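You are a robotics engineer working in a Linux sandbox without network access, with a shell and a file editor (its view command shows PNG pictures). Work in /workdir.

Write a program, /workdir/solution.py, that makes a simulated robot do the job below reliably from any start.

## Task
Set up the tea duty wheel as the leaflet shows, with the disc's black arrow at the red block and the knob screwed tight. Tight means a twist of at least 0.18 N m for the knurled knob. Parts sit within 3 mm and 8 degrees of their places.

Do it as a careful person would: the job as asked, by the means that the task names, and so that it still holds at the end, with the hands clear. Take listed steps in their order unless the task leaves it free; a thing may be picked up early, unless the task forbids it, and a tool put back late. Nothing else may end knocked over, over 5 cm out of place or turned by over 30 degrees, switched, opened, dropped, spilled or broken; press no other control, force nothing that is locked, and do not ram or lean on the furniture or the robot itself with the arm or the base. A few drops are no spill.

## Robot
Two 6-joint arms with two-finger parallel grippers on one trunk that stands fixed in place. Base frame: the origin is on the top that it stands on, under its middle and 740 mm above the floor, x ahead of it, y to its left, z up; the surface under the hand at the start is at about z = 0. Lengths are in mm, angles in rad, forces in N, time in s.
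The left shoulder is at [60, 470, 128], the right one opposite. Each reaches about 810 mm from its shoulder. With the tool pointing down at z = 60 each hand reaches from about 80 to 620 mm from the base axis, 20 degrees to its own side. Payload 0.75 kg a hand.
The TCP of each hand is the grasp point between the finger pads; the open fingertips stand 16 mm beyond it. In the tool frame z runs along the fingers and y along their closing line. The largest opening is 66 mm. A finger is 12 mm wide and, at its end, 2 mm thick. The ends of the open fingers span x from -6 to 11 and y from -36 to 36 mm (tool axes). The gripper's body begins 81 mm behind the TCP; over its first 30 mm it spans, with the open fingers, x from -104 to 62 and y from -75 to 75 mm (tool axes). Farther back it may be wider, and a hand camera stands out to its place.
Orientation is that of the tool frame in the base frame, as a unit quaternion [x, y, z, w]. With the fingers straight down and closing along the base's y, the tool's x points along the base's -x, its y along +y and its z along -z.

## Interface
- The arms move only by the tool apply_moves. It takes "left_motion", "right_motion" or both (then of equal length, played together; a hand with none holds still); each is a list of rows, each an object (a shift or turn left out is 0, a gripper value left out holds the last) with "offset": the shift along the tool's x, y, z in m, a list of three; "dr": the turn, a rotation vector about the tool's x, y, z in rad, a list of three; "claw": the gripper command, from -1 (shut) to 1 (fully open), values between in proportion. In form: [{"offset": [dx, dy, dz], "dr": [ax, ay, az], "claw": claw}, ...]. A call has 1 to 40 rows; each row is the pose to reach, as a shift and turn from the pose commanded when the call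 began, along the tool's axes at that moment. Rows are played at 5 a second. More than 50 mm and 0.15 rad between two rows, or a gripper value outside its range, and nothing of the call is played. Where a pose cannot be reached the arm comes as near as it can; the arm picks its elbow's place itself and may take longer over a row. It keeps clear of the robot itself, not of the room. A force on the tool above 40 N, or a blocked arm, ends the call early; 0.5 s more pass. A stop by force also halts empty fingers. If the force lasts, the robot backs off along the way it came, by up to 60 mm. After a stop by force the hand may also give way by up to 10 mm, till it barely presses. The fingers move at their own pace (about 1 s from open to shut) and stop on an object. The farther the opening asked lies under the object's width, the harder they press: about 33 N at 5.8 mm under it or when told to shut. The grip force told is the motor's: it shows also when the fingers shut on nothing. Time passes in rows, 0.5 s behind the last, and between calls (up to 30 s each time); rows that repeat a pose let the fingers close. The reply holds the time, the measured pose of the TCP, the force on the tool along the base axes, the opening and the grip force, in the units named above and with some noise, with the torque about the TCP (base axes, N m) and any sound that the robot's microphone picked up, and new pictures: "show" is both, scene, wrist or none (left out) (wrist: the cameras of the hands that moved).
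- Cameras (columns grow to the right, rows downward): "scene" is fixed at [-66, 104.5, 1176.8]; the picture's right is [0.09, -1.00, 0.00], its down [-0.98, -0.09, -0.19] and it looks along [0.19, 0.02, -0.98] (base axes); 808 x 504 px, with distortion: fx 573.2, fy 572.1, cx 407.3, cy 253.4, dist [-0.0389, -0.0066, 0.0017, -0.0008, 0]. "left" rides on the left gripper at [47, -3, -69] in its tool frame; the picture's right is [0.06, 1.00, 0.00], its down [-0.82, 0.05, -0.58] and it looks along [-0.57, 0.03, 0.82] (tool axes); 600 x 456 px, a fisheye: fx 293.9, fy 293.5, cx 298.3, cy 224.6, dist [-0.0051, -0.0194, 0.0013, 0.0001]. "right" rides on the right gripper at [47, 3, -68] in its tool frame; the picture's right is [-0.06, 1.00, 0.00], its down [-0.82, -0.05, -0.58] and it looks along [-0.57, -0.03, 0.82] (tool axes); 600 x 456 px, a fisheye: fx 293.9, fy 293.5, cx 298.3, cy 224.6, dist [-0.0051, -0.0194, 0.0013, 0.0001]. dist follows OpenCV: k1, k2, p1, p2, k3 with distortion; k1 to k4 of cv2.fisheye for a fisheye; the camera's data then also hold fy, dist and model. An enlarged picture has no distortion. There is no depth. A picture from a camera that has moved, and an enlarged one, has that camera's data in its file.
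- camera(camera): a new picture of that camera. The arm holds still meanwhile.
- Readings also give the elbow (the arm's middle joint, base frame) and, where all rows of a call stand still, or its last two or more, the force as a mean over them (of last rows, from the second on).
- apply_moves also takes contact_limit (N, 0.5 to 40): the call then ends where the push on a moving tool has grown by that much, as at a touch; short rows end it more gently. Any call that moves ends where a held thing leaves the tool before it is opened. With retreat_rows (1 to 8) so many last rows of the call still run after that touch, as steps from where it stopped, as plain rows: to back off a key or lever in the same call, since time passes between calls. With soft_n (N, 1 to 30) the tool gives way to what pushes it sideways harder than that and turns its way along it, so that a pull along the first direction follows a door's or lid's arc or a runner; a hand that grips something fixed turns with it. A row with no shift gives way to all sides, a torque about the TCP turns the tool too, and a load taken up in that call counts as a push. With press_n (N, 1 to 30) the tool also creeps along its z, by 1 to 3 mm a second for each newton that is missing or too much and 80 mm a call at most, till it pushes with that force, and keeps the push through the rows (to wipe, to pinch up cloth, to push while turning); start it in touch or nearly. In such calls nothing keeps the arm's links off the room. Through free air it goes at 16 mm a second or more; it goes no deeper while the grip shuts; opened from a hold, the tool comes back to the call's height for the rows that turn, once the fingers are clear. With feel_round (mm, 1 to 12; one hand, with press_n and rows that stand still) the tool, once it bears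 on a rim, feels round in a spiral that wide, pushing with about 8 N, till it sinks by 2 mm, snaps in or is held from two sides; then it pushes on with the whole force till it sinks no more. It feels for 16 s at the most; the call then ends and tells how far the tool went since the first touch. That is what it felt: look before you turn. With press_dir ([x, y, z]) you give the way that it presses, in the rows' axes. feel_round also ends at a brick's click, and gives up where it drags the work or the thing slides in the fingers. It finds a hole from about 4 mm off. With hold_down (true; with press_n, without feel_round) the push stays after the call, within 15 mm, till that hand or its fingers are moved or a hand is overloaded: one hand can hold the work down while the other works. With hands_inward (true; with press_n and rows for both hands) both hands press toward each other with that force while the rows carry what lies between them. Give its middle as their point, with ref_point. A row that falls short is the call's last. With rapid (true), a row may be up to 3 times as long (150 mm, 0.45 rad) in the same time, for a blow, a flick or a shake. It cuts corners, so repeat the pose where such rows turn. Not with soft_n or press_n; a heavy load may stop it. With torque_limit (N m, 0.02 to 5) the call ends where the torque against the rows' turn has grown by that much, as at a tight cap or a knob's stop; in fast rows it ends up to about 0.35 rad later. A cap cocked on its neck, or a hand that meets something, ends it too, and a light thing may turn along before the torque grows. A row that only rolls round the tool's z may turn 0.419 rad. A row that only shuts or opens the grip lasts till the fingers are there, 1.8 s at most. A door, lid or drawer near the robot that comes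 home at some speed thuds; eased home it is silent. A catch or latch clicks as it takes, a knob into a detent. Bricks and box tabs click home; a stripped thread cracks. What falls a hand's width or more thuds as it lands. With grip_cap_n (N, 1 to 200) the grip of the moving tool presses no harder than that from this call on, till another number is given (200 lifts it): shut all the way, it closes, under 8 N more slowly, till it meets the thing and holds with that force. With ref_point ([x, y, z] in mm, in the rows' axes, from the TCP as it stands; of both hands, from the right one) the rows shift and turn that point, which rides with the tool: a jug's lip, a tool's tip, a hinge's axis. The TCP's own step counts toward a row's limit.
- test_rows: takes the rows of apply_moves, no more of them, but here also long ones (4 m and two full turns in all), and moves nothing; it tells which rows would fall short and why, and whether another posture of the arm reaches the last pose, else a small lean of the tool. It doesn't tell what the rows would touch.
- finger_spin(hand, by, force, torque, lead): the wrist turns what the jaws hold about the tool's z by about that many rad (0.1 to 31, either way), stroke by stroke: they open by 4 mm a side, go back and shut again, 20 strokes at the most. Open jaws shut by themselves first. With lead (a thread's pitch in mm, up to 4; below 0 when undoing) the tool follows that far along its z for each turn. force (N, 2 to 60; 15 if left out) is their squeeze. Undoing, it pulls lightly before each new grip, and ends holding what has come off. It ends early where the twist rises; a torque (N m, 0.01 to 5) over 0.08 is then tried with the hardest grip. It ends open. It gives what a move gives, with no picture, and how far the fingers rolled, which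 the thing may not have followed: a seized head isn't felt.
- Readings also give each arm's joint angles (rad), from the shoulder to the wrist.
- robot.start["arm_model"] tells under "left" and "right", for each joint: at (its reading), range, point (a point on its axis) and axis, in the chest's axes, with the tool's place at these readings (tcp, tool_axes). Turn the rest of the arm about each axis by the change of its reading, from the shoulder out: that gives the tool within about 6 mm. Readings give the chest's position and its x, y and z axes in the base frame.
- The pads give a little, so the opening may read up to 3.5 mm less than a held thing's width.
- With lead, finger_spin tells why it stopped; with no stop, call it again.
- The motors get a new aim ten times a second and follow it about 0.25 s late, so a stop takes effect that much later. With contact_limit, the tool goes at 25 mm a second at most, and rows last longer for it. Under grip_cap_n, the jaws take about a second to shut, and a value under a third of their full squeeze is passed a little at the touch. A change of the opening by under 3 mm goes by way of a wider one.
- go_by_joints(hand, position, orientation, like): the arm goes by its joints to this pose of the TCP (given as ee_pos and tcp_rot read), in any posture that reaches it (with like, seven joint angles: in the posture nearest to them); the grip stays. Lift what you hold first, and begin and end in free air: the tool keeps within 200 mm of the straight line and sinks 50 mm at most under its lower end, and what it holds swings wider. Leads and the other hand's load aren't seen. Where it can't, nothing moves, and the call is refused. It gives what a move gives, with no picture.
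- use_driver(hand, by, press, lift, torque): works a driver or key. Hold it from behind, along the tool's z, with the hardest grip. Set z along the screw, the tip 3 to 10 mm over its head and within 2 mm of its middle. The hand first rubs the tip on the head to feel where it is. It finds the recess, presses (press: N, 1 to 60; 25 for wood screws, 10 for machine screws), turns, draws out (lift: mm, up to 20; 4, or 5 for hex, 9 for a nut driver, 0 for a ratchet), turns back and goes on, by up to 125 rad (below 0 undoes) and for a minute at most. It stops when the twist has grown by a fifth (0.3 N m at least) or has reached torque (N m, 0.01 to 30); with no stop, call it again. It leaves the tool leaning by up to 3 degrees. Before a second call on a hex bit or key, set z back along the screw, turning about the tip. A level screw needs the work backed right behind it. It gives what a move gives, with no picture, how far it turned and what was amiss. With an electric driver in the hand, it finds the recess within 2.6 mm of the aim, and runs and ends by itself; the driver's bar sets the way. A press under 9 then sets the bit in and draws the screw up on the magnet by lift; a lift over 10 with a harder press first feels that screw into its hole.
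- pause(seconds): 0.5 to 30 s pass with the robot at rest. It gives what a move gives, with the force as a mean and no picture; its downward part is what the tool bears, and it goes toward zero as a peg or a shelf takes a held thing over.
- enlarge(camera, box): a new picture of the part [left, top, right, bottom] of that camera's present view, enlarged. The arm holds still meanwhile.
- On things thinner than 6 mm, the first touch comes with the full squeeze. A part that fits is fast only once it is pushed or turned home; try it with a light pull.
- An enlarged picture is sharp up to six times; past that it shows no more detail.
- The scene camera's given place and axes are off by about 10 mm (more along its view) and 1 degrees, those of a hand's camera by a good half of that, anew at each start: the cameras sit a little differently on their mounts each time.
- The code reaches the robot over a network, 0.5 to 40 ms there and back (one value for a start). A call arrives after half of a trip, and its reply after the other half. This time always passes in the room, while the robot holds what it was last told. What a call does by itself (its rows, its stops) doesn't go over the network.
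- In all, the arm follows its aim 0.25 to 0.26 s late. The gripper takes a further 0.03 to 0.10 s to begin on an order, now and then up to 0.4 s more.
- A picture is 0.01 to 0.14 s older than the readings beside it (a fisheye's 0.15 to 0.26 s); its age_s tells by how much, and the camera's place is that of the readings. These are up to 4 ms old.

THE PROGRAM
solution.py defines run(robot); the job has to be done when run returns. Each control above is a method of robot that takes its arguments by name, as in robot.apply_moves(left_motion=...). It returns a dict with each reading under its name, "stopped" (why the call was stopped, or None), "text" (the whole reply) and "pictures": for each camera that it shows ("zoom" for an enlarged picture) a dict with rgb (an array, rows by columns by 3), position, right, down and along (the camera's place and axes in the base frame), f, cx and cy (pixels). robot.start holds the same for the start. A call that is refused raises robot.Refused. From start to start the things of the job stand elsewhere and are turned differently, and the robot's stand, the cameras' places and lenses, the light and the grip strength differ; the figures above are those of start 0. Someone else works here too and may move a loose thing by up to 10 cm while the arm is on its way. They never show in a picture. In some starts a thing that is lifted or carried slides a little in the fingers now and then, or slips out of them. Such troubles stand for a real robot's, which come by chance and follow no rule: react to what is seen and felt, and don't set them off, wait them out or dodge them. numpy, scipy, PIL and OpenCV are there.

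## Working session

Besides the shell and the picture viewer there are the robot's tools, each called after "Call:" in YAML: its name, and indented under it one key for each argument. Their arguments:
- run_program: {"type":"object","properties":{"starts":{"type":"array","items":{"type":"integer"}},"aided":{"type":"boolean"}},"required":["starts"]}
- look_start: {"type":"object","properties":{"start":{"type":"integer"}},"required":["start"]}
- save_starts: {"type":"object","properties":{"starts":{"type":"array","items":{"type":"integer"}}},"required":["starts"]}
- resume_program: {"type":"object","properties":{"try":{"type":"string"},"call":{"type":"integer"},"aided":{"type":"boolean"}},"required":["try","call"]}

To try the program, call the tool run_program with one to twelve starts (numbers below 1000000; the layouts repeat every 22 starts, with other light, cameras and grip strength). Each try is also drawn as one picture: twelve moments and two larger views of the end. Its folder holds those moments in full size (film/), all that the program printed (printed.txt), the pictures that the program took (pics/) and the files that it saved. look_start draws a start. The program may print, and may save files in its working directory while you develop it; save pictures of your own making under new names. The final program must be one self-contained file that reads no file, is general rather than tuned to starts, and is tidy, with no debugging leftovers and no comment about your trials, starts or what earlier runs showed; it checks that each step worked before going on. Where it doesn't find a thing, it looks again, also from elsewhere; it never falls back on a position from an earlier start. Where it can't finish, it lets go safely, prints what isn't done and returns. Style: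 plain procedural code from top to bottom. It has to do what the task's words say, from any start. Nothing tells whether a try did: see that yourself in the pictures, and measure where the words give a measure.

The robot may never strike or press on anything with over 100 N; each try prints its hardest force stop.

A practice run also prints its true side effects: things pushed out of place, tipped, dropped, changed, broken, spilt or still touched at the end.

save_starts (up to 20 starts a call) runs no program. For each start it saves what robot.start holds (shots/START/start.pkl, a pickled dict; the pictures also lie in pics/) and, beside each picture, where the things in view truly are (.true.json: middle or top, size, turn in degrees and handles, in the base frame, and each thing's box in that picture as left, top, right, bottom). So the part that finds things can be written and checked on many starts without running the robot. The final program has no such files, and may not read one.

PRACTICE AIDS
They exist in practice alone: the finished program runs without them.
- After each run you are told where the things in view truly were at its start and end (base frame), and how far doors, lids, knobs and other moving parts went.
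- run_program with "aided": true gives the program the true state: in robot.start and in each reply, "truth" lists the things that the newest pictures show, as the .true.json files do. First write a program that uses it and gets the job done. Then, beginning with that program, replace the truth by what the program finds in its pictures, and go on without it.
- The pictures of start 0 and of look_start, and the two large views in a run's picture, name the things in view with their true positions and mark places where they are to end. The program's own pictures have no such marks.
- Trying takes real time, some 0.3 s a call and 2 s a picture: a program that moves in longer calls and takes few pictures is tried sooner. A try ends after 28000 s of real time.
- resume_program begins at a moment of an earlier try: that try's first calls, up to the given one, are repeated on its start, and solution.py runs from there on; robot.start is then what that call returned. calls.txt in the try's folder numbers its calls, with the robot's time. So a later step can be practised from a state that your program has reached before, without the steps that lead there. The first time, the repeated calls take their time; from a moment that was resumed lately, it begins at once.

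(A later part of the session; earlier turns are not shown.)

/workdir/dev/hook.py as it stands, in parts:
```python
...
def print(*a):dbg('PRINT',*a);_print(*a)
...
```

```bash
cd /workdir; cat src/e_plan.py; cat src/d_find.py
```

```text
# ---------------------------------------------------------------- planning a grasp

def depth_on_board(world, points):
    """How far inside the board's outline these points lie."""
    sides = unit(np.roll(world.board, -1, 0) - world.board)
    return ((points[..., None, :2] - world.board) * sides[:, ::-1] * [-1, 1]).sum(-1).min(-1)


def clearance(world, points, margin, loose=()):
    """The least height of the points over table, board, wheel and the named loose parts, all widened by the margin."""
    middle = world.base[:3, 3]
    columns = [(middle, BASE_RADIUS, BASE_TOP), (middle, HOLE_RADIUS, BASE_TOP + POST_HEIGHT)]
    spots = {name: world.places[name][0] for name in loose if world.places[name]}
    spots.update({name: (middle + Z * (BASE_TOP - middle[2])) + world.base[:3, :3] @ seat(name)[:3, 3] for name in world.placed})
    for name, spot in spots.items():
        radius, height = ROUND_PARTS.get(name, (20, BLOCK_HEIGHT))
        columns += [(spot, radius, spot[2] + height / 2)] + [(spot, DISC_RADIUS, spot[2] + DISC_FACE)] * (name == "disc")
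    surface = BOARD_TOP * (depth_on_board(world, points) > -margin)
    for spot, radius, top in columns:
        surface = np.maximum(surface, top * (norm(points[..., :2] - spot[:2], axis=-1) < radius + margin))
    at_leaflet = (points[..., 0] > world.board[:, 0].max() - margin) & (points[..., 1] > LEAFLET_SIDE)
    return (points[..., 2] - np.maximum(surface, LEAFLET_TOP * at_leaflet)).min(-1)


def holds_for(name):
    """The ways to hold a part: its pose in the tool frame, its width there, and whether it can go in like that."""
    holds = []
    if name in POCKET_ORDER:
        for flat, spin, pitch in product((True, False), (0, 180), range(-180, 180, 9)):
            grip = turn(X * 90 * DEG * (not flat)) @ hand_down([0, 0, 0], spin * DEG, pitch * DEG) @ shift(Z * 0.5 - FINGER_TIP)
            final = flat and abs(pitch) < 30
            holds.append(SimpleNamespace(pose=inv(grip), width=30 if flat else BLOCK_HEIGHT, final=final, cost=final * abs(pitch) / 12))
        for spin, pitch in product((90, 270), range(-30, 31, 10)):
            grip = hand_down([0, 0, 0], spin * DEG, pitch * DEG) @ shift(Z * 3 - FINGER_TIP)
            holds.append(SimpleNamespace(pose=inv(grip), width=52, final=False, cost=6))
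        return holds
    radius, height = ROUND_PARTS[name]
    lowest = {"disc": DISC_FACE + 2.5, "knob": 3.5 - height / 2}.get(name, 2.3 - height / 2)
    for spin, pitch in product(range(0, 360, 15), range(-20, 21, 10) if name == "disc" else range(-50, 51, 10)):
        tip = FINGER_TIP * [name != "knob" or pitch != 0, 1, 1]
        grip = hand_down(Z * (lowest + 5 * abs(np.sin(pitch * DEG))), spin * DEG, pitch * DEG) @ shift(-tip)
        holds.append(SimpleNamespace(pose=inv(grip), width=2 * radius, final=abs(pitch) <= (0 if name == "knob" else 20),
                                     cost=abs(pitch) / 8))
    return holds


def grasps_for(arm, name, frame):
    """The grasps that keep the hand off everything fixed, the best first. A block rights itself in askew fingers."""
    world, grasps = arm.world, []
    levels = np.array([0, BOARD_TOP, BASE_TOP - POCKET_DEPTH, BASE_TOP, BASE_TOP + seat("disc")[2, 3] + DISC_FACE])
    misjudged = min(foot_of(name, frame) - levels, key=abs)
    others = [other for other in world.places if other != name]
    for hold, askew in product(holds_for(name), (0, 12, -12, 24, -24) if name in POCKET_ORDER else (0,)):
        tool = frame @ inv(hold.pose) @ shift(FINGER_TIP) @ turn(X * askew * DEG) @ shift(-FINGER_TIP)
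        opening = min(hold.width + 13 + abs(askew) / 4, WIDEST_OPENING)
        points = transform(tool, hand_points(opening)) - Z * np.clip(misjudged, -5, 5)
        if tool[2, 2] < -0.55 and clearance(world, points, -3) > 0.5:
            crowding = 3 * (clearance(world, points, 5) < 0.5) + sum(clearance(world, points, gap, others) < 0 for gap in (0, 5, 10))
            cost = hold.cost + abs(askew) / 6 + crowding + np.arccos(min(-tool[2, 2], 1)) * 2
            grasps.append(SimpleNamespace(tool=tool, hold=hold, opening=opening, cost=cost, barred=False))
    grasps = [grasp for grasp in grasps if in_range(arm, grasp.tool)]
    for grasp in grasps:
        grasp.cost += abs(joints_for(arm, grasp.tool)[5]) / 8
    return sorted(grasps, key=lambda grasp: grasp.cost)


def backed_off(tool, distance=APPROACH):
    return tool @ shift(-Z * distance)


def seat_poses(arm, name, hold):
    """The tool poses that put a part held like this in its place; a ring may go on at any turn."""
    place = arm.world.base @ seat(name)
    tools = [place @ turn(Z * spin * DEG) @ inv(hold) for spin in (range(0, 360, 30) if name in RINGS else (0,))]
    return sorted(tools, key=lambda tool: abs(wrap(heading(tool) - np.pi + 60 * DEG * arm.sign)))


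def reachable_seat(arm, name, hold, least_elbow=0.68):
    """The first of those poses that this arm can come down to from above; else None."""
    for tool in seat_poses(arm, name, hold):
        above = shift(Z * (entry_depth(name) + 15)) @ tool
        if in_range(arm, above, least_elbow) and route(arm, above, tool):
            return tool
    return None


def entry_depth(name):
    """How far a part goes down from where it enters its pocket or meets the post."""
    if name in POCKET_ORDER:
        return POCKET_DEPTH
    return POST_HEIGHT - seat(name)[2, 3] + ROUND_PARTS[name][1] / 2


def free_spots(world, arms, name):
    """Clear places on the board that these arms reach well, the best first."""
    room = (DISC_RADIUS if name == "disc" else 30) + 12
    spots = MAP_POINTS[::5, ::5].reshape(-1, 3) * [1, 1, 0] + Z * BOARD_TOP
    cramped = np.maximum(room - world.free_board[::5, ::5].ravel(), 0)
    cost = sum(((norm(spots - arm.joint_points[0] * [1, 1, 0], axis=1) - 380) / 100) ** 2 for arm in arms)
    cost += cramped + np.maximum(250 - spots[:, 0], 0) / 30 + norm(spots - world.base[:3, 3], axis=1) / 200
    cost += 100 * (norm((spots - world.base[:3, 3])[:, :2], axis=1) < BASE_RADIUS + room)
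    chosen = []
    for spot in spots[np.argsort(cost)[:300]]:
        if len(chosen) < 3 and all(norm(spot - other) > 50 for other in chosen):
            chosen.append(spot)
    return chosen


def resting_pose(arm, name, hold, up, spots):
    """A tool pose that stands the held part on one of the spots with this side up, or nearly so; else None."""
    world, options = arm.world, []
    level = align(up, Z) @ inv(hold)
    lean = np.arccos(np.clip(-level[2, 2], -1, 1))
    ease = min(max(lean - 25 * DEG, 0), 20 * DEG) if name in POCKET_ORDER else 0
    level = turn(unit(np.cross(level[:3, 2], -Z)) * ease) @ level
    level = shift(-Z * foot_of(name, level @ hold)) @ level
    others = [other for other in world.places if other != name]
    for (rank, spot), spin in product(enumerate(spots), range(0, 360, 30)):
        tool = shift(spot) @ turn(Z * spin * DEG) @ level
        if (tool[2, 2] < -0.55 and clearance(world, transform(tool, hand_points(WIDEST_OPENING)), 5, others) > 0.5
                and in_range(arm, tool)):
            joints = joints_for(arm, tool)
            options.append((rank + abs(joints[5]) / 3 + abs(joints[3]) + abs(joints[2] - 1.3) / 2, len(options), tool))
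    return next((tool for _, _, tool in sorted(options)[:8] if route(arm, shift(Z * 40) @ tool, tool)), None)


def open_to(arm, grasp):
    """Whether the arm can get to a grasp with some room to spare; notes the path there, or that there is none."""
    to_robot = min(((part - grasp.tool[:3, 3]) * [1, 1, 0] for part in (arm.joint_points[0], np.zeros(3))), key=norm)
    nearer = shift(3 * unit(to_robot) - Z) @ grasp.tool
    grasp.path = route(arm, backed_off(nearer), nearer)
    grasp.barred = grasp.path is None
    return not grasp.barred


def while_hopeful(world, grasps):
    """The grasps one by one, until the robot has refused so many paths that the search is given up."""
    return takewhile(lambda _: world.refusals < MOST_REFUSALS, grasps)


def plan_move(arm, name, frame):
    """A grasp, and where to set the part down for a new grasp (None if it goes straight in)."""
    world = arm.world
    grasps = grasps_for(arm, name, frame)
    for grasp in while_hopeful(world, [grasp for grasp in grasps if grasp.hold.final][:40]):
        if reachable_seat(arm, name, grasp.hold.pose) is not None and open_to(arm, grasp):
            return grasp, None
    plain = [hold.pose for hold in holds_for(name) if hold.final and hold.cost == 0]
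    hand_over = all(reachable_seat(arm, name, hold) is None for hold in plain)
    spots = free_spots(world, world.arms if hand_over else [arm], name)
    for up in -BLOCK_NORMALS[[1, 3, 5, 2, 4, 0]] if name in POCKET_ORDER else [Z]:
        for grasp in while_hopeful(world, grasps):
            if not grasp.barred and resting_pose(arm, name, grasp.hold.pose, up, spots) is not None and open_to(arm, grasp):
                world.taker[name] = other_arm(arm) if hand_over else arm
                return grasp, SimpleNamespace(up=up, spots=spots)
    world.taker[name] = other_arm(arm)
    raise Setback(f"the {arm.side} hand cannot get at it")


# ---------------------------------------------------------------- finding the parts

def hue_and_saturation(image):
    rgb = np.exp(image)
    colour = rgb @ np.exp(2j * np.pi / 3 * np.arange(3)).astype(np.complex64)
    return np.angle(colour), abs(colour) / rgb.max(-1)


def has_colour(hue, saturation, name):
    """Where these values have the colour of the named part."""
    middle, tolerance, least = COLOURS[name]
    return (saturation > least) & (abs(wrap(hue - middle * DEG)) < tolerance * DEG)


def distinct(frames, name, count):
    """The first few of these poses that put the part's body in clearly different places."""
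    chosen, bodies = [], []
    for frame in frames:
        body = transform(frame, body_points(name))
        if all(norm(body[:, None] - other, axis=2).min(1).max() > 4 for other in bodies) and len(chosen) < count:
            chosen.append(frame)
            bodies.append(body)
    return chosen


def lettering(views, frame):
    """The share of a block's top face that is not in its colour; None if no view shows that face."""
    grid = np.array([[x, y, BLOCK_HEIGHT / 2] for x, y in product(np.linspace(-14, 14, 20), np.linspace(-8, 8, 12))])
    facing = [unit(view.camera[:3, 3] - transform(frame, grid).mean(0)) @ frame[:3, 2] for view in views]
    view = views[np.argmax(facing)]
    pixels = project(view, transform(frame, grid))
    seen = sample(view.free, pixels) > 0
    if max(facing) < 0.08 or seen.mean() < 0.5:
        return None
    values = sample(view.image, pixels)[seen]
    return np.mean(norm(values - np.median(values, 0), axis=1) > 0.6)


def label_side_out(views, frame):
    """A block's outline fits either way up; this is the way with the label on its top face."""
    flipped = frame @ turn(Y * np.pi)
    if frame[2, 2] < flipped[2, 2]:
        frame, flipped = flipped, frame
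    top, bottom = lettering(views, frame), lettering(views, flipped)
    if top is not None:
        return frame if top > 0.1 else flipped
    return flipped if bottom is not None and bottom > 0.1 else frame


def middle_of_colour(views, name, near):
    """The point near a place round which the views show most of a part's colour."""
    points, cover = scatter(near, (20, 20, 20), 8000)[:, :3, 3], 1
    for view in views:
        patch = np.float32(has_colour(*hue_and_saturation(view.image), name))
        cover = cover * sample(cv2.GaussianBlur(patch, (0, 0), 10 * pixels_per_mm(view, near)), project(view, points))
    return points[np.argsort(-cover)[:40]].mean(0)


def first_guesses(views, name, near, up):
    """Poses of a part near a point with this side up or leaning; the likely ones are strewn more densely."""
    anywhere = np.concatenate([scatter(near, (15, 15, 20), 8000, lean) for lean in (0, 0.5, 1.0)]) @ align(up, Z)
    if name in POCKET_ORDER:
        likely = anywhere.copy()
        likely[:, :3, 3] = middle_of_colour(views, name, near) + (anywhere[:, :3, 3] - near) * [0.3, 0.3, 0.4]
        return np.concatenate([anywhere, likely])
    standing = [shift(np.outer(level - foot_of(name, anywhere), Z)) @ anywhere for level in (0, BOARD_TOP)]
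    return np.concatenate([anywhere] + standing)


def hole_depth(views, frames):
    """How much darker than its face the knob's hole looks, at each of these poses."""
    top = ROUND_PARTS["knob"][1] / 2
    steps = [sample(view.image, project(view, transform(frames, np.vstack([circle(7, top, 6), circle(2, top, 6)])))).mean(-1)
             for view in views]
    return np.mean([step[:, :6] - step[:, 6:] for step in steps], (0, 2))


def plausible(views, name, up, frames):
    """How well each pose suits a part that is above the table and shows this side to the views."""
    facing = np.min([(unit(view.camera[:3, 3] - frames[:, :3, 3]) * (frames[:, :3, :3] @ up)).sum(1) for view in views], 0)
    weight = np.clip(facing / 0.3, 0, 1) * (foot_of(name, frames) > -3) * (frames[:, 2, :3] @ up > 0.4)
    return weight * (np.clip(hole_depth(views, frames), 0.2, 0.8) if name == "knob" else 1)


def fit_part(views, name, near):
    """The best fit of a part that lies near a point, on whichever face."""
    fits = []
    for up in -BLOCK_NORMALS[[1, 2, 4, 3]] if name in POCKET_ORDER else [Z]:
        if name in POCKET_ORDER:
            edges = block_edges(name, up * 1000)[::3]
        else:
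            edges = np.vstack([face_edges(name, 20), np.pad(face_points(name, 10), [(0, 0), (0, 6)])])
        frames = hunt(views, edges, first_guesses(views, name, near, up), (2.2, 1.5, 1.0, 0.6),
                      lambda frames: plausible(views, name, up, frames))
        for frame in distinct(frames, name, 3):
            if name in POCKET_ORDER:
                frame = label_side_out(views, frame)
            fits.append(fit_pose(views, lambda eye: part_edges(name, eye), frame, (2, 1.4, 1, 0.7), freedom(name, 0.3)))
        best = max(fits, key=lambda fit: fit.score)
        if best.share > 0.75:
            break
    return best


def looks_right(views, name, fit):
    """Whether a fit is good and has the part's colour."""
    if fit.share < 0.5 or name == "disc":
        return fit.share >= 0.5
    if name in POCKET_ORDER:
        points = np.vstack([BLOCK_CORNERS * size for size in (0.6, 0.7, 0.8, 0.9)] + [circle(12, 0)])
    else:
        points = face_points(name, 24)
    pixels = [project(view, transform(fit.pose, points)) for view in views]
    values = np.vstack([sample(view.image, spots)[sample(view.free, spots) > 0] for view, spots in zip(views, pixels)])
    shares = {other: has_colour(*hue_and_saturation(values), other).sum() / max(len(values), 1) for other in COLOURS}
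    if name in COLOURS:
        return shares[name] > max(0.15, max(shares.values()) / 2)
    return shares["washer"] < 0.5


def recognise(views, name, near):
    """The pose of the part near a point; None if what lies there is something else."""
    fit = fit_part(views, name, near)
    bearing = arrow_bearing(views, fit.pose) if name == "disc" else 0.0
    if bearing is None or not looks_right(views, name, fit) or foot_of(name, fit.pose) < -5:
        return None
    lookalike = {"spacer": "knob", "knob": "spacer"}.get(name)
    if lookalike and fit.share < 0.8 and fit_part(views, lookalike, near).share > fit.share:
        return None
    return fit.pose @ turn(Z * bearing)


def field_turn(views, frame):
    """How far the disc is turned in this frame, short of a sixth of a turn, by the lines between its fields."""
    points = np.stack([circle(radius, DISC_FACE, 720) for radius in range(26, 56)])
    lines = np.zeros(720)
    for view in views:
        pixels = project(view, transform(frame, points))
        ridges = gaussian_filter1d(sample(view.image, pixels).mean(2), 2.5, axis=1, order=2, mode="wrap")
        lines += np.sqrt(np.quantile(ridges * (sample(view.free, pixels) > 0), 0.25, axis=0).clip(0))
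    return (np.argmax(lines.reshape(6, 120).sum(0)) / 2 - 30) * DEG


def arrow_bearing(views, frame):
    """The angle of the disc's arrow in this frame of the disc; None if no field shows its outline."""
    bearings = field_turn(views, frame) + np.arange(6) * 60 * DEG
    edges = np.vstack([edges_between(ARROW_CORNERS[k - 1], ARROW_CORNERS[k], 1.5, ANY_CHANGE)[2:-2] for k in range(3)])
    inward, contrasts = 1.3 * np.cross(Z, edges[:, 3:6]), np.zeros(6)
    for view, field in product(views, range(6)):
        sides = project(view, transform(frame @ turn(Z * bearings[field]), [edges[:, :3] - inward, edges[:, :3] + inward]))
        outer, inner = sample(view.image, sides).mean(2)[:, (sample(view.free, sides) > 0).all(0)]
        if len(inner) > len(edges) / 2:
            contrasts[field] = max(contrasts[field], np.quantile(outer - inner, 0.3))
    return wrap(bearings[np.argmax(contrasts)]) if contrasts.max() > 0.04 + 2 * np.sort(contrasts)[-2] else None


# Tool position (y toward the arm's side), yaw (toward that side) and pitch in degrees.
SURVEY_VIEWS = [(350, 250, 250, 0, 10), (240, 250, 260, 0, 10), (130, 230, 260, 0, 10), (70, 210, 260, -20, 25),
                (230, 340, 260, -90, 10), (200, 130, 240, -90, 0)]
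MAP_POINTS = np.stack(np.meshgrid(np.arange(-200, 560, 2.0), np.arange(-520, 520, 2.0), 13.0, indexing="ij"), -1)[:, :, 0]


def robot_bodies(world):
    """Convex outlines of the robot's post and of the arms' feet."""
    columns = [(np.zeros(3), 48, 40), (np.zeros(3), 30, 230)]
    for arm in world.arms:
        foot = arm.joint_points[0] * [1, 1, 0]
        columns += [(foot, 100, 15), (foot, 65, 200), (foot - X * 110, 60, 100)]
    return [np.vstack([circle(radius, 0), circle(radius, top)]) + middle for middle, radius, top in columns]


def from_above(view):
    """The view laid out on the map of the table, and how steeply it looks down on each cell."""
    pixels = project(view, MAP_POINTS)
    steepness = unit(view.camera[:3, 3] - MAP_POINTS)[..., 2] - 0.6
    return sample(view.image, pixels), np.float32(np.maximum(steepness, 0) * (sample(view.free, pixels) > 0))


def peaks_of(evidence, least, count):
    """The places on the map where the evidence is strongest, well apart."""
    evidence, places = evidence.copy(), []
    while len(places) < count and evidence.max() > least:
        places.append(MAP_POINTS[np.unravel_index(np.argmax(evidence), evidence.shape)] + Z * 7)
        evidence[distance_to(places[-1]) < 40] = 0
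    return places


def board_outline(teal):
    """The corners of the board, counter-clockwise."""
    teal = cv2.morphologyEx(teal, cv2.MORPH_OPEN, np.ones((9, 9)))
    borders = [border for border in cv2.findContours(teal, cv2.RETR_EXTERNAL, cv2.CHAIN_APPROX_NONE)[0]
               if cv2.contourArea(border) > 4000]
    if not borders:
        raise Setback("the work board is not to be seen")
    cells = np.vstack(borders)[:, 0]
    corners = cv2.boxPoints(cv2.minAreaRect(np.float32(MAP_POINTS[cells[:, 1], cells[:, 0], :2])))
    return cv2.convexHull(corners)[:, 0]


def distance_to(point):
    return norm(MAP_POINTS[..., :2] - point[:2], axis=2)


def blurred(image, millimetres):
    return cv2.GaussianBlur(np.float32(image), (0, 0), millimetres / 2)


def steps_outward(layer, inner, outer):
    """Per cell and direction, how the colour changes from an inner circle round the cell to an outer one."""
    def at(offset):
        return cv2.warpAffine(layer, np.c_[np.eye(2), offset[1::-1] / 2], layer.shape[1::-1], borderMode=cv2.BORDER_REPLICATE)
    return np.array([at(outer * direction) - at(inner * direction) for direction in circle(1, 0, 10)])


def signs_of_parts(layer, on_base):
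    """Per part, how much each cell of a view from above looks like it: by colour, as a grey ring, or as a dark hole."""
    layer = blurred(layer, 1.2)
    hue, saturation = hue_and_saturation(layer)
    wood = on_base & (abs(hue - 0.3) < 0.5) & (saturation < WOOD_SATURATION)
    signs = {}
    for name in COLOURS:
        patch, size = has_colour(hue, saturation, name) & ~wood, 7 if name == "washer" else 15
        signs[name] = np.maximum(blurred(patch, size) - 1.6 * blurred(patch, 3.5 * size), 0)
    hole = steps_outward(layer.mean(2), 0, 8).min(0).clip(0, 1)
    outward = steps_outward(layer, 10.5, 22)
    ring = np.sort(np.maximum(outward.mean(3), 0) + norm(chroma(outward), axis=3), 0)[1].clip(0, 0.5) * 2
    signs["knob"] = hole * np.clip(1 - 4 * sum(signs.values()), 0.1, 1)
    signs["spacer"] = ring * np.clip(2 - 8 * blurred(saturation, 7), 0, 1) * (1 - blurred(hole, 2))
    for name in ("knob", "spacer"):
        signs[name] = blurred(cv2.dilate(signs[name], np.ones((5, 5))), 3)
    return signs


def map_table(world, views):
    """Note the board's outline, its free room, and where the loose parts seem to be. All views vote, as some glare."""
    layers, weights = map(np.array, zip(*map(from_above, views)))
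    mosaic, seen = np.take_along_axis(layers, weights.argmax(0)[None, ..., None], 0)[0], weights.any(0)
    teal = np.uint8((norm(chroma(blurred(mosaic, 2)) - BOARD_CHROMA, axis=2) < 0.14) & seen)
    world.board = board_outline(teal)
    world.free_board = 2 * cv2.distanceTransform(cv2.medianBlur(teal, 5), cv2.DIST_L2, 5)
    usable = seen & (MAP_POINTS[..., 0] < world.board[:, 0].max() - 5)
    usable &= np.minimum(*(distance_to(arm.joint_points[0]) for arm in world.arms)) < 620
    for name in world.placed:
        usable &= distance_to((world.base @ seat(name))[:3, 3]) > (34 if name in POCKET_ORDER else 0)
    on_base = distance_to(world.base[:3, 3]) < BASE_RADIUS + 15
    signs = [signs_of_parts(layer, on_base) for layer in layers]
    weights = np.array([cv2.erode(weight, np.ones((5, 5))) for weight in weights]) ** 2
    weights *= usable / np.maximum(weights.sum(0), 0.01)
    rim = edges_round(DISC_RADIUS, DISC_FACE, 40, ANY_CHANGE)
    disc = hunt(views, rim, scatter(np.array([180, 0, 22]), [300, 440, 20], 60000), (5, 3, 2))[0][:3, 3]
    places, claimed = {"disc": [disc]}, on_base | (distance_to(disc) < DISC_RADIUS + 5)
    for name in POCKET_ORDER + ["washer", "knob", "spacer"]:
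        evidence = sum(weight * sign[name] for weight, sign in zip(weights, signs))
        places[name] = peaks_of(evidence * np.where(claimed & (name in RINGS), 0.25, 1), 0.03, 4)
        for place in places[name][:1]:
            claimed |= distance_to(place) < (30 if name in POCKET_ORDER else 16)
    world.places = {name: [] if name in world.placed else spots for name, spots in places.items()}


def survey(world):
    """Look over the whole table with both hands."""
    views = []
    for arm in sorted(world.arms, key=lambda arm: arm is not world.active):
        bring_into_play(arm)
        set_opening(arm, WIDEST_OPENING)
        for x, y, z, yaw, pitch in SURVEY_VIEWS:
            path = route(arm, hand_down([x, y * arm.sign, z], yaw * arm.sign * DEG, pitch * DEG))
            if path and follow(arm, path):
                views.append(without(take_view(arm), robot_bodies(world)))
    map_table(world, views)


def look_poses(arm, point):
    """Poses that point the fingers at a place from some way off: handy ones first, but not the same each time."""
    outward = unit((point - arm.joint_points[0]) * [1, 1, 0])
    sideways, options = np.cross(Z, outward), []
    for lean, yaw in product((0, 15, -15, 30, -30, 42), np.arange(-180, 180, 30)):
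        tool = shift(point) @ turn(sideways * lean * DEG) @ hand_down(Z * 78, yaw * DEG)
        if in_range(arm, tool, 0.55) and clearance(arm.world, transform(tool, hand_points(WIDEST_OPENING)), 15) > 12:
            effort = abs(lean) / 10 + abs(joints_for(arm, tool)[5] - arm.joints[5])
            options.append((effort + arm.world.random.random(), len(options), tool))
    return [tool for _, _, tool in sorted(options)]


def look_at(arm, name, point):
    """Yields two enlarged views of a place, from different sides."""
    views = []
    for _ in range(2):
        travel(arm, [tool for tool in look_poses(arm, point)
                     if all(norm((tool @ arm.mount - view.camera)[:3, 3]) > 70 for view in views)])
        views.append(take_closeup(arm, point, 85 if name == "disc" else 52))
        yield views[-1]


def locate(world, name):
    """Go and look at a part with the nearer arm; returns that arm and the part's pose."""
    for fresh in (False, True):
        if fresh:
            survey(world)
        while world.places[name]:
            place = world.places[name][0]
            arm = world.taker.get(name) or min(world.arms, key=lambda arm: norm(place - arm.joint_points[0]))
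            bring_into_play(arm)
            set_opening(arm, WIDEST_OPENING)
            world.places[name] = world.places[name][1:]
            world.taker.pop(name, None)
            frame = recognise(list(look_at(arm, name, place)), name, place)
            if frame is not None:
                world.places[name] = [frame[:3, 3]]
                return arm, frame
            if not fresh:
                break
    raise Setback("it is not to be found")
```

```bash
cd /workdir; cat dev/hook.py; cat /tmp/seq.py; cat runs/036_start195/printed.txt; cat runs/036_start183/printed.txt
```

```text
# ================================================================ DEV HOOK (not in final program)
import pickle as _pk, time as _t, traceback as _tb, copy as _cp, os as _os
_LOG=[];_N=[0];_W=[None];_F=[None]
def dbg(*a):
    s=f'[{_N[0]}] '+' '.join(np.array2string(x,precision=2,suppress_small=True,max_line_width=200) if isinstance(x,np.ndarray) else (f'{x:.2f}' if isinstance(x,(float,np.floating)) else str(x)) for x in a)
    if _F[0]: _F[0].write(s+'\n');_F[0].flush()
def _slim(r):
    r=dict(r)
    if 'pictures' in r: r['pictures']={k:{a:b for a,b in p.items() if a!='rgb'} for k,p in r['pictures'].items()}
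    return r
class _Rec:
    def __init__(s,r): s._r=r;s.start=r.start;s.Refused=r.Refused
    def __getattr__(s,n):
        def f(**k):
            r=getattr(s._r,n)(**k);_N[0]+=1;_LOG.append((n,k,_slim(r)))
            if r.get('stopped'):dbg('STOPPED',n,r['stopped'])
            return r
        return f
def _d6(d):return np.r_[d[:3]/DEG,d[3:]]
def _wrapf(name,after):
    g=globals();f=g[name]
    def w(*a,**k):
        t=_t.process_time();r=f(*a,**k)
        try:after(r,_t.process_time()-t,*a,**k)
        except Exception as e:dbg('hookerr',name,repr(e))
        return r
    g[name]=w
def _state(world):
    w={k:v for k,v in vars(world).items() if k not in('arms','active','taker')}
    return _cp.deepcopy(dict(n=_N[0],w=w,active=world.active.side,arms=[{k:v for k,v in vars(a).items() if k not in('robot','world')} for a in world.arms]))
def _restore(robot,st):
    world=SimpleNamespace(**{**dict(refusals=0,tight=False,drag=0.0,random=np.random.default_rng(0)),**st['w']},taker={})
    world.arms=[SimpleNamespace(**{**dict(cast=np.zeros(3,np.float32),wrist_sense=-a['sign'],shut=False),**a},robot=robot,world=world) for a in st['arms']]
    world.active=[a for a in world.arms if a.side==st['active']][0];return world
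_ST={}
def _ck(tag,world):_ST[tag]=_state(world);dbg('CHECKPOINT',tag)
_wrapf('hunt_base',lambda r,t,*a,**k:dbg('hunt_base',r.share,r.count,r.pose[:3,3],heading(r.pose)/DEG,t))
_wrapf('solve_calibration',lambda r,t,arms,s:dbg('cal',r,arms[0].world.base[:3,3],t))
_wrapf('calibrate',lambda r,t,w:_ck('cal',w))
_wrapf('survey',lambda r,t,w:(dbg('survey',t,{k:[tuple(int(x) for x in p[:2]) for p in v] for k,v in w.places.items()}),'survey' in _ST or _ck('survey',w)))
_wrapf('fit_part',lambda r,t,v,name,near,*a:dbg('fit_part',name,r.share,r.count,r.pose[:3,3],'near',near,'tilt',tilt(r.pose)/DEG,t))
_wrapf('refit',lambda r,t,v,name,fr,*a:dbg('  refit',name,r.share,r.count,_d6(difference(fr,r.pose))))
_wrapf('plan_move',lambda r,t,arm,name,fr:dbg('plan',arm.side,name,'cost',r[0].cost,'w',r[0].hold.width,'holdtilt',180-tilt(r[0].hold.pose)/DEG,'tooltilt',180-tilt(r[0].tool)/DEG,'rest',r[1] and r[1].spots[0],t))
_wrapf('glide',lambda r,t,arm,goal,touching=False,**k:touching and dbg('  touch',_d6(difference(goal,tool_pose(arm)))))
_wrapf('pick_up',lambda r,t,arm,*a:dbg('picked',arm.opening))
_wrapf('fit_base',lambda r,t,arm,*a:dbg('  base',r[:3,3],heading(r)/DEG,tilt(r)/DEG,_FP[0]))
_FP=[0]
_wrapf('fit_pose',lambda r,t,*a:_FP.__setitem__(0,f'share {r.share:.2f} {r.count}'))
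_wrapf('release',lambda r,t,arm:dbg('released'))
_wrapf('persist',lambda r,t,w,step,name,n:(dbg('INSTALLED',name,r,t),_ck(name,w)))
_wrapf('inspect',lambda r,t,arm,name:dbg('inspect',name,None if r is None else _d6(r),_FP[0]))
_wrapf('roll',lambda r,t,arm,a,s,**k:dbg('  roll',a,r,'q',arm.joints[5],tool_pose(arm)[:3,3],arm.opening,'twist',arm.twist,[_LOG[-1][2].get(arm.side+k) for k in('_gripper_force','_wrist_torque','_ft_force')],[l for l in _LOG[-1][2]['text'].split(chr(10)) if 'sound' in l or 'heard' in l]))
_wrapf('fetch',lambda r,t,w,name:_ck(name+'_put',w))
_wrapf('screw_down',lambda r,t,arm,h:dbg('SCREWED',r))
_print=print
def print(*a):dbg('PRINT',*a);_print(*a)
_run=run
def run(robot,body=None):
    _F[0]=open('dbg.txt','w');t=_t.time();start=_slim(robot.start)
    try:(body or globals().get('BODY') or _run)(_Rec(robot))
    except Exception:
        dbg(_tb.format_exc());_print(_tb.format_exc()[-900:])
    _pk.dump(dict(start=start,log=_LOG,st=_ST),open('log.pkl','wb'))
    _print('calls',_N[0],'wall',round(_t.time()-t),'cpu',round(_t.process_time()))
def resumed(robot,run_name,tag):
    import glob
    st=_pk.load(open(glob.glob(f'/workdir/runs/{run_name}*')[0]+'/log.pkl','rb'))['st'][tag]
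    world=_restore(robot,st);_ST['start']=st=dict(st,n=0);return world
import itertools,re,sys,glob,json,os,numpy as np
s,a,b=sys.argv[1],int(sys.argv[2]),int(sys.argv[3])
d=f'/workdir/runs/036_start{s}'
L=[l.split() for l in open(d+'/calls.txt')]
P=[int(l[0]) for l in L if l[3] in('camera','enlarge')]
F=sorted([f for f in glob.glob(d+'/pics/*.json') if not os.path.basename(f).startswith('000_') and 'true' not in f],key=lambda f:int(os.path.basename(f).split('_')[0]))
M=dict(zip(P[::-1],F[::-1]));o=[]
for k,g in itertools.groupby([l for l in L if a<=int(l[0])<=b],lambda l:l[3] if l[3] in('test_rows','apply_moves') else l[0]):
    g=list(g);n=int(g[0][0])
    if g[0][3]=='pause':continue
    if n in M:
        j=json.load(open(M[n]));o.append(f"\n[{n} {os.path.basename(M[n])[:-5]} at {np.round(j['position']).astype(int).tolist()} along {np.round(j['along'],2).tolist()}]")
    else:o.append(f'{n}:{g[0][3][0]}{len(g)}')
print(' '.join(o))
spacer: the right arm stopped: stopped in row 13 (right hand): the force on the tool passed its limit at 59 N (the readings are from after the stop) (hand on the robot's body); the commanded pose is now the measured one
spacer: it sticks on the way down
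spacer: the left arm finds no way to where it should go
spacer: the left arm finds no way to where it should go
spacer: the left arm finds no way to where it should go
spacer: the left arm finds no way to where it should go
spacer: the left arm finds no way to where it should go
spacer: the left arm finds no way to where it should go
Not done: spacer, disc, washer, knob
orange: the left arm finds no way to where it should go
the left arm does not reach far enough
orange: the left arm finds no way to where it should go
orange: the left arm finds no way to where it should go
orange: the left arm finds no way to where it should go
orange: the left arm finds no way to where it should go
orange: the left arm finds no way to where it should go
orange: the left arm finds no way to where it should go
orange: the left arm finds no way to where it should go
orange: the left arm finds no way to where it should go
orange: the left arm finds no way to where it should go
orange: the left arm finds no way to where it should go
orange: the left arm finds no way to where it should go
orange: the left arm finds no way to where it should go
the left arm finds no way to where it should go
Not done: orange, purple, blue, spacer, disc, washer, knob
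```

```bash
cd /workdir; ls runs/036_start195 | head -20; grep -n "" runs/036_start195/calls.txt | sed -n 1,5p; wc -l runs/036_start195/calls.txt; grep -v test_rows runs/036_start195/calls.txt | awk 'length($0)>60' | head -20; ls dev; cat mk
```

```text
calls.txt
film
film.png
pics
printed.txt
solution.py
1:1 0.1 s test_rows
2:2 3.0 s apply_moves
3:3 3.1 s test_rows
4:4 8.0 s apply_moves
5:5 9.0 s pause
1872 runs/036_start195/calls.txt
cal.pkl
cal0.pkl
cal11.pkl
cal14.pkl
cal19.pkl
cal31.pkl
cal4.pkl
cal6.pkl
cal8.pkl
calobs.pkl
ed.py
exlib.py
fit0.py
hook.py
insp.py
kin.py
ld.py
mkarrow.py
mkcases.py
mont.py
off.py
parts.pkl
rp.py
surv.py
tcases.py
truth.pkl
vis.py
x_box.py
x_drop.py
x_enter.py
x_knob.py
x_near.py
x_post.py
x_stuck.py
x_tq.py
x_tq2.py
#!/bin/bash
# ./mk [extra files]: dev build
cd /workdir; cat src/*.py dev/hook.py "$@" > solution.py; python3 -m pyflakes solution.py 2>/dev/null; python3 -c "import ast;ast.parse(open('solution.py').read())"
```

```bash
cd /workdir; ls runs/036_start195/pics | grep -v json | tail -40 | head -20; python3 - <<'E'
import subprocess
L=[l.split() for l in open('/workdir/runs/036_start195/calls.txt')]
P=[int(l[0]) for l in L if l[3] in('camera','enlarge')]
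print(P[-40:])
E
```

```text
654_zoom.png
663_zoom.png
665_left.png
670_zoom.png
681_zoom.png
683_left.png
687_zoom.png
689_left.png
696_zoom.png
700_zoom.png
707_zoom.png
730_zoom.png
734_zoom.png
741_zoom.png
751_zoom.png
753_right.png
758_zoom.png
773_right.png
777_right.png
781_right.png
[1318, 1322, 1326, 1333, 1337, 1341, 1345, 1349, 1353, 1423, 1489, 1494, 1500, 1504, 1508, 1512, 1516, 1520, 1527, 1531, 1535, 1539, 1543, 1547, 1615, 1680, 1684, 1691, 1695, 1699, 1703, 1707, 1711, 1718, 1722, 1726, 1730, 1734, 1738, 1812]
```

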